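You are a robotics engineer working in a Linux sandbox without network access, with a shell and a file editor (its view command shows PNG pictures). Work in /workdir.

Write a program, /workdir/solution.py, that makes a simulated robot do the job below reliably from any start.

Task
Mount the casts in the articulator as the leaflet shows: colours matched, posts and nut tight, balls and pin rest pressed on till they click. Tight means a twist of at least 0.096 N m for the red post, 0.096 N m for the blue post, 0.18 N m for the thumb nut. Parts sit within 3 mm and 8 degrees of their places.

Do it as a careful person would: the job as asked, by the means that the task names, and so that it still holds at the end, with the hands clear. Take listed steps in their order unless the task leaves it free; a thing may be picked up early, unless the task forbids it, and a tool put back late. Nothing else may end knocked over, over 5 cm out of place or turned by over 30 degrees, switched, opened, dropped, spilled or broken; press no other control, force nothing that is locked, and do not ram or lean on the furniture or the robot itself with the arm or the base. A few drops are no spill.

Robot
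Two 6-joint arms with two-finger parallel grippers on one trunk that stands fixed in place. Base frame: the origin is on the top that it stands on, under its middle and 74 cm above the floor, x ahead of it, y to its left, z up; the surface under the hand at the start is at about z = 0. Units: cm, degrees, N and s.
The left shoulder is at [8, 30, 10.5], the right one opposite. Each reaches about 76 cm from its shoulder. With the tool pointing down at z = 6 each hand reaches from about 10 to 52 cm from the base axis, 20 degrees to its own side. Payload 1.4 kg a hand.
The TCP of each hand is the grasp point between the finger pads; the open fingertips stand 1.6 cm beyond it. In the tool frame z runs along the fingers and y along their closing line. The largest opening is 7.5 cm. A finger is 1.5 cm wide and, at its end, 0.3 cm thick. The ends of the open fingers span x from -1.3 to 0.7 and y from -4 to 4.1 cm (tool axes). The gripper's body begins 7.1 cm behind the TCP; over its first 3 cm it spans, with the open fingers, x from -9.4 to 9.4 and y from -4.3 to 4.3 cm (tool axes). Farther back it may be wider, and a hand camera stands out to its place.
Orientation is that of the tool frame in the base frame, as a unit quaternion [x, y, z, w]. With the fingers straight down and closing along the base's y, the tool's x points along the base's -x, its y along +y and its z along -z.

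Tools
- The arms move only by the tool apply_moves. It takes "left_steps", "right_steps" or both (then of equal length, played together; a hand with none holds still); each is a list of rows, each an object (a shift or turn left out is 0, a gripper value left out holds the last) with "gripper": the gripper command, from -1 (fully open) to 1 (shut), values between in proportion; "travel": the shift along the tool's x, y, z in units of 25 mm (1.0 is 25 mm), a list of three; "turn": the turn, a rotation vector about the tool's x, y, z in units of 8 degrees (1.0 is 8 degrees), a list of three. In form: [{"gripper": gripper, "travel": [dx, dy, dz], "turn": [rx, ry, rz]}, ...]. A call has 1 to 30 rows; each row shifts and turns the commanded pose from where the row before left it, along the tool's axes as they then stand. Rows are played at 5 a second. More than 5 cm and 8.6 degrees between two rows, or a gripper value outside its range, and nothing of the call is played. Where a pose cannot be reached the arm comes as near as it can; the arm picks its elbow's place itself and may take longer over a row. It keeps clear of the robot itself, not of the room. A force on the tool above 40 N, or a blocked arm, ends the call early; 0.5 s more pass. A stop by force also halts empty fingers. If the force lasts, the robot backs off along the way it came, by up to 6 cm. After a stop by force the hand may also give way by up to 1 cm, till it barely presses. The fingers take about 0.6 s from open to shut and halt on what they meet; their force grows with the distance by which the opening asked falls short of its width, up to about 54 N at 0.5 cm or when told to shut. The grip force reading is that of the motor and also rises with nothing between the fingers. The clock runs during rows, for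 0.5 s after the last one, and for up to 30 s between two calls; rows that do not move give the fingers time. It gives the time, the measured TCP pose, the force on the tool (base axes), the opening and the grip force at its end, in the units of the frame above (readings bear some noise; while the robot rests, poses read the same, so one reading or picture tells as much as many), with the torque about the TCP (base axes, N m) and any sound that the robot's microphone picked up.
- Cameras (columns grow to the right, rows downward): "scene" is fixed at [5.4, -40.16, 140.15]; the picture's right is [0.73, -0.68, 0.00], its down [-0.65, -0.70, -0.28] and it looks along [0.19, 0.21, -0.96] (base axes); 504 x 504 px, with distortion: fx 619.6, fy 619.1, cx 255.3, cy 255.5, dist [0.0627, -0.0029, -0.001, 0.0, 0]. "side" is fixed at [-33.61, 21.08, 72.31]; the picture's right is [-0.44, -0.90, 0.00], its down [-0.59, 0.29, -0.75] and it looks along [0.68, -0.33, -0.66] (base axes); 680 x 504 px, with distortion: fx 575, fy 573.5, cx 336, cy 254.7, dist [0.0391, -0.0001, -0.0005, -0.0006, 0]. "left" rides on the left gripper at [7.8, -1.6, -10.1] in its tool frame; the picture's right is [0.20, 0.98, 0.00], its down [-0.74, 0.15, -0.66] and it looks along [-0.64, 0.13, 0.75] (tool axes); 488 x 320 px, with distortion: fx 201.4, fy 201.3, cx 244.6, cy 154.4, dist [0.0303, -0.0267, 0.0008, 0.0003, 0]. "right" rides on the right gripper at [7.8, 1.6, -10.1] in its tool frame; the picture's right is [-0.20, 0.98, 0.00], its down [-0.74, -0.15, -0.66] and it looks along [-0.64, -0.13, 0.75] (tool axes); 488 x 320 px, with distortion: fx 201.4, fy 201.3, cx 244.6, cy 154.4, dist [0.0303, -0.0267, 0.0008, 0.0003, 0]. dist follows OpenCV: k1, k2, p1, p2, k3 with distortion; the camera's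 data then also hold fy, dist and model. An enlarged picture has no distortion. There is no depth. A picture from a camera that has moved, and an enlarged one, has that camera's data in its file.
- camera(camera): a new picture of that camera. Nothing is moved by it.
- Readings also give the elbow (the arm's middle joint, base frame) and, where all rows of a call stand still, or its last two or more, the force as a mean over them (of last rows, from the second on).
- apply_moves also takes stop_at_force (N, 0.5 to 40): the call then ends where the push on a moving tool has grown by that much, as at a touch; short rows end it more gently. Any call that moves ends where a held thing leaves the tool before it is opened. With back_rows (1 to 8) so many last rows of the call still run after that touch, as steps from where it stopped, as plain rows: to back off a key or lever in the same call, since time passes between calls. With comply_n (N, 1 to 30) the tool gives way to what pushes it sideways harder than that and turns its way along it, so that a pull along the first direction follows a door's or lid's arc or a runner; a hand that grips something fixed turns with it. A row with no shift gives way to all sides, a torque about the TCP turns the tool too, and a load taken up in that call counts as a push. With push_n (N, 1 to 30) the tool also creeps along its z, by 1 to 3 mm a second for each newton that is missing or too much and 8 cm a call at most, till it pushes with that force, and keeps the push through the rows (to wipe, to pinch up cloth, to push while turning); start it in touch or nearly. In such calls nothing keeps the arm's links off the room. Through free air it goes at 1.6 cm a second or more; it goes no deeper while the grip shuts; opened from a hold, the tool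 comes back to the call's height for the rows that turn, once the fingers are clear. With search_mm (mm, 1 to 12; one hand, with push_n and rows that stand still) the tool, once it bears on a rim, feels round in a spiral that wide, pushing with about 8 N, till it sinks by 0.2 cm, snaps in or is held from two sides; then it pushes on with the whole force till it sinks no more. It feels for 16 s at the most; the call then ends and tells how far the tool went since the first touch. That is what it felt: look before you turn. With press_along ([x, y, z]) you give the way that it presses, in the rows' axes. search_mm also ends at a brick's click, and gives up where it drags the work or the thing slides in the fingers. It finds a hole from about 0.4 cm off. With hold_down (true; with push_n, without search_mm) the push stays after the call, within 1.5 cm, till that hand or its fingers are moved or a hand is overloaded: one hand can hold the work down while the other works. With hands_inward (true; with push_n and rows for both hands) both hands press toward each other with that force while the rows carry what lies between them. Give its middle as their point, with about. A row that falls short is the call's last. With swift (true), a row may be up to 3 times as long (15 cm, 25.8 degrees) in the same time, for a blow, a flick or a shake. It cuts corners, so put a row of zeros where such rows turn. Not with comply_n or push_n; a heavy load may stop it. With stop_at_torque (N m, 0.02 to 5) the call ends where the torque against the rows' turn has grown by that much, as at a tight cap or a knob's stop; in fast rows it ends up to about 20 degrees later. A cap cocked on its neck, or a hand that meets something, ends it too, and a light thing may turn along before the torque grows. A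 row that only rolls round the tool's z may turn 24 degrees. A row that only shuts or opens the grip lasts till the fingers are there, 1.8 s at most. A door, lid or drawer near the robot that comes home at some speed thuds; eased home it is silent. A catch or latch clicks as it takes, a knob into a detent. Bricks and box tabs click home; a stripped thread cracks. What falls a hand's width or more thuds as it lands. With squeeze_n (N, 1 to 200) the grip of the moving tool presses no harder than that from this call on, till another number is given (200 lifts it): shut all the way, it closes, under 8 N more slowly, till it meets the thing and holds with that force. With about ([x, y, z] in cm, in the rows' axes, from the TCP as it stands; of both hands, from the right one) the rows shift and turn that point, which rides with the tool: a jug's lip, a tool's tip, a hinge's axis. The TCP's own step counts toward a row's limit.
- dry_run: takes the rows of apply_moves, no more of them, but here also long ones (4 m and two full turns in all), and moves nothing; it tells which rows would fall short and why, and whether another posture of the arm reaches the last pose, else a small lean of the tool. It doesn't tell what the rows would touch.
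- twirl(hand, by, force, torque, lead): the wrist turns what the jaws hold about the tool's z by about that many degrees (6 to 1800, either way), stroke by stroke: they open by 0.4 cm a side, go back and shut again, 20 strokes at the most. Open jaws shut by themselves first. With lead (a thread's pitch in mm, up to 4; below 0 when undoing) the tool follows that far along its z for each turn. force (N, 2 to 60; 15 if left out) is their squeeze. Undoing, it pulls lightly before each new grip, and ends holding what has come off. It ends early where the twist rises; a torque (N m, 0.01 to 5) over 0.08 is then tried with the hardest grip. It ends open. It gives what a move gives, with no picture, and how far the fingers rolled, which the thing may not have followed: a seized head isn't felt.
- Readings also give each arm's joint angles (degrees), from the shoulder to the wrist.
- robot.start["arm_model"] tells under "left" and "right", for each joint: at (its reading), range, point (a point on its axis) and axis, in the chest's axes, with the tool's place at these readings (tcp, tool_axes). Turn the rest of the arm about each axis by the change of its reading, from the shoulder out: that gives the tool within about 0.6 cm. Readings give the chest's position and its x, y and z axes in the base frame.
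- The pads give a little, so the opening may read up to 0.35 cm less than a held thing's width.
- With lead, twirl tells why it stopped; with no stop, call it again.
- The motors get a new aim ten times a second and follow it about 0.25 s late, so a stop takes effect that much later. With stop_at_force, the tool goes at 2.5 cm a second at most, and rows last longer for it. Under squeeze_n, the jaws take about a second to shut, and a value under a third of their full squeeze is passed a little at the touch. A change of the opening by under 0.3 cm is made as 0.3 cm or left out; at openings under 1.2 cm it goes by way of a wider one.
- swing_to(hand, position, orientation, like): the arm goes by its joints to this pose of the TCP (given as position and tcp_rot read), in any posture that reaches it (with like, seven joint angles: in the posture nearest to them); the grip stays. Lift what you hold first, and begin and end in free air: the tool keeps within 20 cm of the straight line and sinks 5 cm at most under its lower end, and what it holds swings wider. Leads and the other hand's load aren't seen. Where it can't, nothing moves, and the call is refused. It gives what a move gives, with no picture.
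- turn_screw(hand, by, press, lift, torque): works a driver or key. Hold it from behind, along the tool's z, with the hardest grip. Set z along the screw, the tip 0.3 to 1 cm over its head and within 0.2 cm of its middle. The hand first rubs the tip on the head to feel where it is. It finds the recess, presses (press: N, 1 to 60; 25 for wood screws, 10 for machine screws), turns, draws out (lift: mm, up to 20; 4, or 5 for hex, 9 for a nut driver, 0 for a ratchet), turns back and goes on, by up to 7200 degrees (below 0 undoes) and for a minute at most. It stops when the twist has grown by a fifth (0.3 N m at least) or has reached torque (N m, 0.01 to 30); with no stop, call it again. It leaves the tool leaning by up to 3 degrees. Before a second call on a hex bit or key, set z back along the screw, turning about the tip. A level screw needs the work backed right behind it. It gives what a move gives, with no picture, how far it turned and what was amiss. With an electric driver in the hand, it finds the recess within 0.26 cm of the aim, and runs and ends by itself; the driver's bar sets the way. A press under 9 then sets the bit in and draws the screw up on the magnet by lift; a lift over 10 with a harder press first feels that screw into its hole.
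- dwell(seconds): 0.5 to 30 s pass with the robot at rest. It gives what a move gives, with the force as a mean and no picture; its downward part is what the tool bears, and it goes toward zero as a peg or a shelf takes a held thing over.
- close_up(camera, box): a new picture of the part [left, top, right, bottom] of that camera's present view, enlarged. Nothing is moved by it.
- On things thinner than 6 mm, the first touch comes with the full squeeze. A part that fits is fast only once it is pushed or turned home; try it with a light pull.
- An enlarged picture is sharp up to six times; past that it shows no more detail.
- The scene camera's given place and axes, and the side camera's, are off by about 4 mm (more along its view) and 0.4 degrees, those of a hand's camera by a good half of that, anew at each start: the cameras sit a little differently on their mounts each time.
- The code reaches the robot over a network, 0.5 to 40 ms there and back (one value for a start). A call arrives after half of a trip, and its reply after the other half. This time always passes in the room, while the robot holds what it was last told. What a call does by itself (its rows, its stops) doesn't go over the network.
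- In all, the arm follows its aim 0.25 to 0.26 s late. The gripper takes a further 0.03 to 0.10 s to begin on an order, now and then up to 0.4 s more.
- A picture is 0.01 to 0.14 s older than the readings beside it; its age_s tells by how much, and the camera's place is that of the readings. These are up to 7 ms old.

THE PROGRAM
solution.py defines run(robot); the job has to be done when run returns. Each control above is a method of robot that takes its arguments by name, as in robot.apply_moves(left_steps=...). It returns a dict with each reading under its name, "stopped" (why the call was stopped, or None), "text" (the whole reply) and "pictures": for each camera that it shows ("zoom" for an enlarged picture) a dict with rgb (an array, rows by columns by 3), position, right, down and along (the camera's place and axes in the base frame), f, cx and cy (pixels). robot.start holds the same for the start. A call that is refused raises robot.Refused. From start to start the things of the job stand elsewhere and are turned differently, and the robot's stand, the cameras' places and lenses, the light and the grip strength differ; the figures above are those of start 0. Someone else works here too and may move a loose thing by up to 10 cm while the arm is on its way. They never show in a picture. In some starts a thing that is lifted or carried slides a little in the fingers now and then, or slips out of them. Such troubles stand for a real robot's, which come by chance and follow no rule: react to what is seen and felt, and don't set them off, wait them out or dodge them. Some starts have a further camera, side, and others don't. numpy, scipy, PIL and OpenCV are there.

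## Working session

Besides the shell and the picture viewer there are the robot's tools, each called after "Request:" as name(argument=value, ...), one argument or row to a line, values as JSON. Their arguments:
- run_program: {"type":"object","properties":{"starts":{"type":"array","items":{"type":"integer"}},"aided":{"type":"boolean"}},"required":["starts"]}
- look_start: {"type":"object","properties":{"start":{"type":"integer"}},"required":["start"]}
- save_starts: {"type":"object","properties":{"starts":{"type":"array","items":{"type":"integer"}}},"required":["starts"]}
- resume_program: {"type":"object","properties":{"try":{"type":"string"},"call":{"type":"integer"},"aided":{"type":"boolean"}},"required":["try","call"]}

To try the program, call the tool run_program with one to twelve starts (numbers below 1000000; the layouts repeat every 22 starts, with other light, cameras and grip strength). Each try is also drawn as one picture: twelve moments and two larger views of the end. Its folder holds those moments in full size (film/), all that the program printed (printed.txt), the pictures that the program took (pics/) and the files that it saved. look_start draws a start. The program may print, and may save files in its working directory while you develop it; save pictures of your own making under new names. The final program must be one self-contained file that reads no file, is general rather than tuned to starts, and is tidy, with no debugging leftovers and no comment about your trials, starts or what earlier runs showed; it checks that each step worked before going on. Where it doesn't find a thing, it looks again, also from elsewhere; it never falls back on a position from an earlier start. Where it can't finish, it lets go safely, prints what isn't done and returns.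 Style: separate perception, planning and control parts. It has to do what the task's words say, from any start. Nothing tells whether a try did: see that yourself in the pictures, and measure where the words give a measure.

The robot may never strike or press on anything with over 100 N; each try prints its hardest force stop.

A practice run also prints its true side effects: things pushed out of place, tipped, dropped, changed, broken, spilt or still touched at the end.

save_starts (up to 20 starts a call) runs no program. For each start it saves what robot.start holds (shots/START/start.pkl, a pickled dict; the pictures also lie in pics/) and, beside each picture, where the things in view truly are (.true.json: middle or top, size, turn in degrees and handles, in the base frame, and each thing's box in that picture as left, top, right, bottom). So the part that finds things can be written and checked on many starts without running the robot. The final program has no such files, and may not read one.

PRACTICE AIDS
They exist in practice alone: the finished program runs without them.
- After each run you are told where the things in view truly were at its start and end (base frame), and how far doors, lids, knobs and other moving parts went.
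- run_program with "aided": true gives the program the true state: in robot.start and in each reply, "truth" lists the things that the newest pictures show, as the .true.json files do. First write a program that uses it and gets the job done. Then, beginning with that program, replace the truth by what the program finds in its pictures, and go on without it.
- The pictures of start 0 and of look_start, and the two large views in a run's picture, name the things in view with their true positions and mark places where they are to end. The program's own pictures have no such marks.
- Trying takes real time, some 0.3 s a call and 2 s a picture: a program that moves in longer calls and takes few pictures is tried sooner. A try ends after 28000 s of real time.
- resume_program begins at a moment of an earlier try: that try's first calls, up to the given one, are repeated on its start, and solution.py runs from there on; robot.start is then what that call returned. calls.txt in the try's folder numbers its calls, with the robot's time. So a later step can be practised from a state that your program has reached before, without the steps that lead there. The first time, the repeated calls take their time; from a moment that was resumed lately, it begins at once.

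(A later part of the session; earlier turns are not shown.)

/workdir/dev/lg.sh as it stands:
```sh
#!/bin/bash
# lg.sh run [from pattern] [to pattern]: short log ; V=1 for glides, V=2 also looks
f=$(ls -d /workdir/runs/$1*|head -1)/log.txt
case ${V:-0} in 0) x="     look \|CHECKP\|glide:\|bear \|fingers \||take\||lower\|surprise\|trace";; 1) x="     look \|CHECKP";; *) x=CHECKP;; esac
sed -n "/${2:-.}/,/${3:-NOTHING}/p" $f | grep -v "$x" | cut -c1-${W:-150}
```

```bash
cd /workdir && grep -n "stopped'" runs/045_start177/log.txt | cut -c1-330; V=2 W=250 dev/lg.sh 045_start187 "^.90[0-4] " "^.93[0-9] " | grep -v "surprise\|look " | head -24;  V=2 W=200 dev/lg.sh 045_start180 "^.2[0-9] " "^.4[0-9] " | grep -v "surprise\|at truth" | head -20
```

```text
776:[910 1162s]     > apply_moves {'stopped': 'stopped in row 1 (right hand): the force on the tool passed its limit at 42 N (the readings are from after the stop); the commanded pose is now the measured one', 'stops so far': '1, the hardest at 42 N', 'stopped in row 1 (right hand)': 'the force on the tool passed its limit at 42
[901 1048s]    astray 0.07 -0.19 1.6
[901 1048s] DONE incisal pin cpu 218 00:50
[901 1048s]    = incisal pin: true xy [-0.06 -0.18] z [2.7, 14.3] yaw 97 tilt 2 | belief [-0.02 -0.08 -0.08] yaw 96.5 tilt 0.4
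[901 1048s] do thumb nut
[902 1048s]    plan leg(right grip(tilt 30) [35.15 14.2  12.05] c9.1 last) -14.999999999999998
[903 1052s] ||take right thumb nut grip(tilt 30)
[904 1055s]     > apply_moves {'stopped': "stopped in row 10 (right hand): the arm was blocked (arm near the robot's body); the commanded pose is now the measured one", 'stops so far': 1, 'stopped in row 10 (right hand)': "the arm was blocked (arm ne
[904 1055s] ||||back_out .
[905 1056s]     > apply_moves {'stops so far': 1}
[905 1056s] ||||TROUBLE in reach_for : the right arm was stopped in row 10 (right hand): the arm was blocked (arm near the robot's body); the commanded pose is now the measured one @ ['reach_for', 'go_over', 'go', 'travel', 'command']
[905 1056s] |recover thumb nut the right arm was stopped in row 10 (right hand): the arm was blocked (arm near the robot's body); the commanded pose is now the measured one
[906 1058s]     > dwell {'stops so far': 1}
[906 1058s]    astray 42.88 -12.11 0.1
[907 1058s]     > apply_moves {'stops so far': 1}
[907 1058s]    fingers 5.38 0.0 {}
[908 1060s]     > apply_moves {'stops so far': 1}
[909 1060s]    plan leg(right grip(tilt 30) [35.15 14.2  12.05] c9.2 last) -14.999999999999998
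[909 1060s] ||take right thumb nut grip(tilt 30)
[910 1062s]     > swing_to {'stops so far': 1}
[911 1065s]     > apply_moves {'stops so far': 1}
[913 1067s]     > apply_moves {'right hand out of reach, approached as far as the arm can': "row 7 (row 7: the arm would meet the robot's body; short by 0.7 cm and 7.0 degrees)", 'stops so far': 1}
[913 1067s]    halts [np.float64(1.021597194671631)]
[913 1067s] ||||TROUBLE in reach_for : the right arm came too near to the robot @ ['reach_for', 'go_over', 'go', 'travel', 'command', 'call']
[913 1067s] |recover thumb nut the right arm came too near to the robot
[20 37s] |find [wax box, putty tub]
[22 37s]    search scene 2 lost ['wax box', 'putty tub']
[22 37s] do blue post
[23 37s] ||calibrate right
[25 45s]    fingers seen m0.65 [  7.69   1.82 -10.23]
[26 45s]     look r base m0.44 l300 d2.32
[26 45s] |||TROUBLE in calibrate : the base is not where it was @ ['calibrate']
[26 45s] |recover blue post the base is not where it was
[27 50s]    astray 34.09 -0.70 0.3
[28 50s]    fingers 7.5 0.1 {}
[29 52s] ||find [base]
[31 52s]    search scene 1 lost []
[32 52s] ||calibrate right
[34 56s]    fingers seen m0.67 [  7.68   1.82 -10.26]
[35 56s]     look r base m0.79 l273 d1.24
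[37 59s]    fingers seen m0.67 [  7.69   1.82 -10.25]
[38 59s]     look r base m0.82 l295 d0.26
[40 64s]    fingers seen m0.71 [  7.73   1.81 -10.23]
```

```bash
cd /workdir && V=1 W=170 dev/lg.sh 045_start177 "^.89[5-9] " "^.92[0-9] " | grep -v "surprise\|look " | head -24; grep -h "stopped'" runs/04[05]_start*/log.txt | cut -c1-140 | head -20
```

```text
[895 1134s]    fingers 2.7 58.2 {'squeeze_n': 200}
[897 1138s]    fingers 4.1 0.0 {}
[898 1138s]    stroke -101 sq 200 push -2.0 Tz -0.110 togo 0.53 [12.1, 13.7] 2
[900 1138s]    stack yaw 1.1 true 2
[901 1143s]    fingers 2.7 58.4 {'squeeze_n': 200}
[903 1148s]    fingers 4.1 0.1 {}
[907 1157s]    stroke 144 sq 200 push 14.0 Tz 0.090 togo 0.13 [12.1, 13.7] 0
[908 1158s]    fingers 2.69 58.5 {'squeeze_n': 200}
[910 1162s]     > apply_moves {'stopped': 'stopped in row 1 (right hand): the force on the tool passed its limit at 42 N (the readings are from after the stop); the comma
[910 1162s]    fingers 4.08 0.2 {}
[911 1165s]     > apply_moves {'stops so far': '1, the hardest at 42 N'}
[913 1166s]     > apply_moves {'stops so far': '1, the hardest at 42 N'}
[914 1167s]     > apply_moves {'stops so far': '1, the hardest at 42 N'}
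[914 1167s]    stroke 92 sq 200 push 14.0 Tz 0.440 togo -0.12 [12.0, 13.7] 1
[915 1168s]     > apply_moves {'stops so far': '1, the hardest at 42 N'}
[915 1168s]    fingers 2.67 58.0 {'squeeze_n': 200}
[916 1170s]     > apply_moves {'stops so far': '1, the hardest at 42 N'}
[917 1171s]     > apply_moves {'stops so far': '1, the hardest at 42 N'}
[917 1171s]    fingers 4.03 0.0 {}
[918 1173s]     > apply_moves {'stops so far': '1, the hardest at 42 N'}
[920 1174s]     > apply_moves {'stops so far': '1, the hardest at 42 N'}
[776 911s]     > apply_moves {'stopped': "stopped in row 10 (right hand): the arm was blocked (arm near the robot's body); the commanded pos
[771 966s]     > apply_moves {'stopped': 'stopped in row 6 (right hand): the held thing left the tool; the commanded pose is now the measure
[686 800s]     > apply_moves {'stopped': "stopped in row 27 (right hand): the arm was blocked (arm near the robot's body); the commanded pos
[321 490s]     > apply_moves {'stopped': 'stopped in row 3 (left hand): the force on the tool passed its limit at 44 N (the readings are fro
[343 508s]     > apply_moves {'stopped': 'stopped in row 1 (left hand): the force on the tool passed its limit at 41 N (the readings are fro
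[348 513s]     > swing_to {'stopped': 'stopped (left hand): the force on the tool passed its limit at 40 N (the readings are from after the 
[363 522s]     > apply_moves {'stopped': 'stopped in row 2 (left hand): the force on the tool passed its limit at 43 N (the readings are fro
[368 527s]     > swing_to {'stopped': 'stopped (left hand): the force on the tool passed its limit at 40 N (the readings are from after the 
[376 534s]     > apply_moves {'stopped': 'stopped in row 3 (left hand): the force on the tool passed its limit at 47 N (the readings are fro
[381 539s]     > swing_to {'stopped': 'stopped (left hand): the force on the tool passed its limit at 41 N (the readings are from after the 
[910 1162s]     > apply_moves {'stopped': 'stopped in row 1 (right hand): the force on the tool passed its limit at 42 N (the readings are f
[339 492s]     > apply_moves {'stopped': 'stopped in row 2 (left hand): the held thing left the tool; the commanded pose is now the measured
[1056 1090s]     > apply_moves {'stopped': 'stopped in row 1 (left hand): the held thing left the tool; the commanded pose is now the measur
[818 970s]     > apply_moves {'stopped': 'stopped in row 5 (left hand): the held thing left the tool; the commanded pose is now the measured
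[904 1055s]     > apply_moves {'stopped': "stopped in row 10 (right hand): the arm was blocked (arm near the robot's body); the commanded po
[106 160s]     > apply_moves {'stopped': 'stopped in row 23 (right hand): the arm was blocked; the commanded pose is now the measured one', 
```

```bash
cd /workdir && grep -l "arm was blocked" runs/0[34]*_start*/log.txt | while read f; do echo $f; grep -B3 -A1 "stopped': .stopped.*arm was blocked" $f | cut -c1-150; done; ls runs/045_start187/ ; head -c 600 runs/045_start187/printed.txt
```

```text
runs/031_start2/log.txt
[796 935s]    plan leg(right grip(tilt 0) [26.  3.  0.] c3.3 relay) -14.999999999999998
[796 935s] ||take right wax bite grip(tilt 0)
[797 937s]     > swing_to {'stops so far': '1, the hardest at 40 N'}
[798 939s]     > apply_moves {'stopped': "stopped in row 6 (right hand): the arm was blocked (arm near the robot's body); the commanded pose is now th
[798 939s] ||||TROUBLE in reach_for : the right arm was stopped on its way: stopped in row 6 (right hand): the arm was blocked (arm near the robot's b
--
[826 964s]    plan leg(right grip(tilt 0) [26.  3.  0.] c3.8 relay) -14.999999999999998
[826 964s] ||take right wax bite grip(tilt 0)
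[827 966s]     > swing_to {'stops so far': '2, the hardest at 40 N'}
[828 967s]     > apply_moves {'stopped': "stopped in row 4 (right hand): the arm was blocked (arm near the robot's body); the commanded pose is now th
[828 967s] ||||TROUBLE in reach_for : the right arm was stopped on its way: stopped in row 4 (right hand): the arm was blocked (arm near the robot's b
--
[856 991s]    plan leg(right grip(tilt -10) [26.  3.  0.] c5.9 relay) -14.999999999999998
[856 991s] ||take right wax bite grip(tilt -10)
[857 993s]     > swing_to {'stops so far': '3, the hardest at 40 N'}
[858 994s]     > apply_moves {'stopped': "stopped in row 3 (right hand): the arm was blocked (arm near the robot's body); the commanded pose is now th
[858 994s] ||||TROUBLE in reach_for : the right arm was stopped on its way: stopped in row 3 (right hand): the arm was blocked (arm near the robot's b
runs/031_start3/log.txt
[524 619s]    fingers 2.29 0.1 {}
[526 620s]    plan leg(left grip(tilt 0) [39.72 12.44  1.5 ] c3.0 last) -14.999999999999998
[526 620s] ||take left green plate grip(tilt 0)
[528 623s]     > apply_moves {'stopped': "stopped in row 3 (left hand): the arm was blocked (arm near the robot's body); the commanded pose is now the
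[528 623s] ||||TROUBLE in reach_for : the left arm was stopped on its way: stopped in row 3 (left hand): the arm was blocked (arm near the robot's bod
--
[598 700s]    astray 25.27 -1.49 85.6
[599 701s]     > apply_moves {'stops so far': '2, the hardest at 52 N'}
[599 701s]    fingers 7.49 0.0 {}
[600 702s]     > apply_moves {'stopped': "stopped in row 3 (left hand): the arm was blocked (arm near the robot's body); the commanded pose is now the
[601 702s]    plan leg(left grip(tilt 0) [26.  6.  0.] c2.8 relay) -14.999999999999998
runs/038_start11/log.txt
[489 613s]    search right 1 lost ['red ball']
[494 620s]    search right 1 lost ['red ball']
[500 624s]    search right 1 lost ['red ball']
[501 627s]     > apply_moves {'stopped': 'stopped in row 7 (right hand): the arm was blocked (forearm on something outside); the commanded pose is now
[501 627s] |||TROUBLE in find : not found: red ball @ ['find']
--
[613 724s]    search right 1 lost ['red ball']
[614 729s]     > apply_moves {'stops so far': 1}
[619 729s]    search right 1 lost ['red ball']
[620 732s]     > apply_moves {'stopped': 'stopped in row 8 (right hand): the arm was blocked; the commanded pose is now the measured one', 'the right 
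[620 732s] |||TROUBLE in find : not found: red ball @ ['find']
--
[734 831s]    search right 1 lost ['red ball']
[735 835s]     > apply_moves {'stops so far': 2}
[740 835s]    search right 1 lost ['red ball']
[741 839s]     > apply_moves {'stopped': 'stopped in row 7 (right hand): the arm was blocked (forearm on something outside); the commanded pose is now
[741 839s] |||TROUBLE in find : not found: red ball @ ['find']
--
[855 936s]    search right 1 lost ['red ball']
[856 940s]     > apply_moves {'stops so far': 3}
[861 940s]    search right 1 lost ['red ball']
[862 944s]     > apply_moves {'stopped': 'stopped in row 9 (right hand): the arm was blocked; the commanded pose is now the measured one', 'the right 
[862 944s] |||TROUBLE in find : not found: red ball @ ['find']
runs/038_start20/log.txt
[713 814s]    = lower cast: true xy [-0.03  0.08] z [2.5, 6.2] yaw -1 tilt 0 | belief [-0.    0.03  0.  ] yaw -0.5 tilt 0.2
[713 814s] do wax bite
[714 814s]    plan leg(left grip(tilt -30 skew 30) [ 17. -12.   0.] c1.5 relay) -59.99999999999999
[715 818s]     > apply_moves {'stopped': 'stopped in row 9 (right hand): the arm was blocked (hand on something outside); the commanded pose is now th
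[715 818s] ||TROUBLE in attempt : the right arm touched something @ ['attempt', 'fetch', 'use', 'park', 'go', 'travel', 'command', 'call']
--
[718 821s]     > apply_moves {'stops so far': 1}
[719 821s]    plan leg(left grip(tilt -30 skew 30) [ 17. -12.   0.] c1.5 relay) -59.99999999999999
[720 824s]     > swing_to {'stops so far': 1}
[721 825s]     > apply_moves {'stopped': 'stopped in row 5 (right hand): the arm was blocked; the commanded pose is now the measured one', 'the right 
[721 825s] ||TROUBLE in attempt : the right arm touched something @ ['attempt', 'fetch', 'use', 'park', 'go', 'travel', 'command', 'call']
--
[730 834s]     > apply_moves {'stops so far': 2}
[731 834s]    plan leg(left grip(tilt -30 skew 30) [ 17. -12.   0.] c1.5 relay) -59.99999999999999
[732 836s]     > swing_to {'stops so far': 2}
[733 837s]     > apply_moves {'stopped': 'stopped in row 4 (right hand): the arm was blocked (forearm on something outside); the commanded pose is now
[733 837s] ||TROUBLE in attempt : the right arm touched something @ ['attempt', 'fetch', 'use', 'park', 'go', 'travel', 'command', 'call']
--
[736 840s]     > apply_moves {'stops so far': 3}
[737 840s]    plan leg(left grip(tilt -30 skew 30) [ 17. -12.   0.] c1.5 relay) -59.99999999999999
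[738 842s]     > swing_to {'stops so far': 3}
[739 844s]     > apply_moves {'stopped': 'stopped in row 4 (right hand): the arm was blocked (forearm on something outside); the commanded pose is now
[739 844s] ||TROUBLE in attempt : the right arm touched something @ ['attempt', 'fetch', 'use', 'park', 'go', 'travel', 'command', 'call']
runs/040_start11/log.txt
[773 904s] do thumb nut
[774 904s]    plan leg(right grip(tilt 30) [35.45 14.1  12.04] c9.4 last) -14.999999999999998
[775 909s] ||take right thumb nut grip(tilt 30)
[776 911s]     > apply_moves {'stopped': "stopped in row 10 (right hand): the arm was blocked (arm near the robot's body); the commanded pose is now t
[776 911s] ||||back_out .
runs/040_start20/log.txt
[683 787s] do wax bite
[684 787s]    plan leg(right grip(tilt 0 skew -10) [14.  3.  0.] c1.0 relay) -14.999999999999998
[685 795s] ||take right wax bite grip(tilt 0 skew -10)
[686 800s]     > apply_moves {'stopped': "stopped in row 27 (right hand): the arm was blocked (arm near the robot's body); the commanded pose is now t
[686 800s] ||||back_out .
runs/045_start187/log.txt
[901 1048s] do thumb nut
[902 1048s]    plan leg(right grip(tilt 30) [35.15 14.2  12.05] c9.1 last) -14.999999999999998
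[903 1052s] ||take right thumb nut grip(tilt 30)
[904 1055s]     > apply_moves {'stopped': "stopped in row 10 (right hand): the arm was blocked (arm near the robot's body); the commanded pose is now 
[904 1055s] ||||back_out .
runs/045_start196/log.txt
[101 152s]    look down on [-8. 20.  0.] right
[102 152s]       at truth upper arm shows 0.68 score 0.68 top [ 0.68 14.59 47.03  1.82]
[105 152s]    search right 1 lost ['upper arm']
[106 160s]     > apply_moves {'stopped': 'stopped in row 23 (right hand): the arm was blocked; the commanded pose is now the measured one', 'the right
[106 160s] |||back_out .
calls.txt
cp_0.pkl
cp_1.pkl
cp_10.pkl
cp_11.pkl
cp_12.pkl
cp_13.pkl
cp_14.pkl
cp_2.pkl
cp_3.pkl
cp_4.pkl
cp_5.pkl
cp_6.pkl
cp_7.pkl
cp_8.pkl
cp_9.pkl
film
film.png
log.txt
looks
pics
printed.txt
solution.py
```

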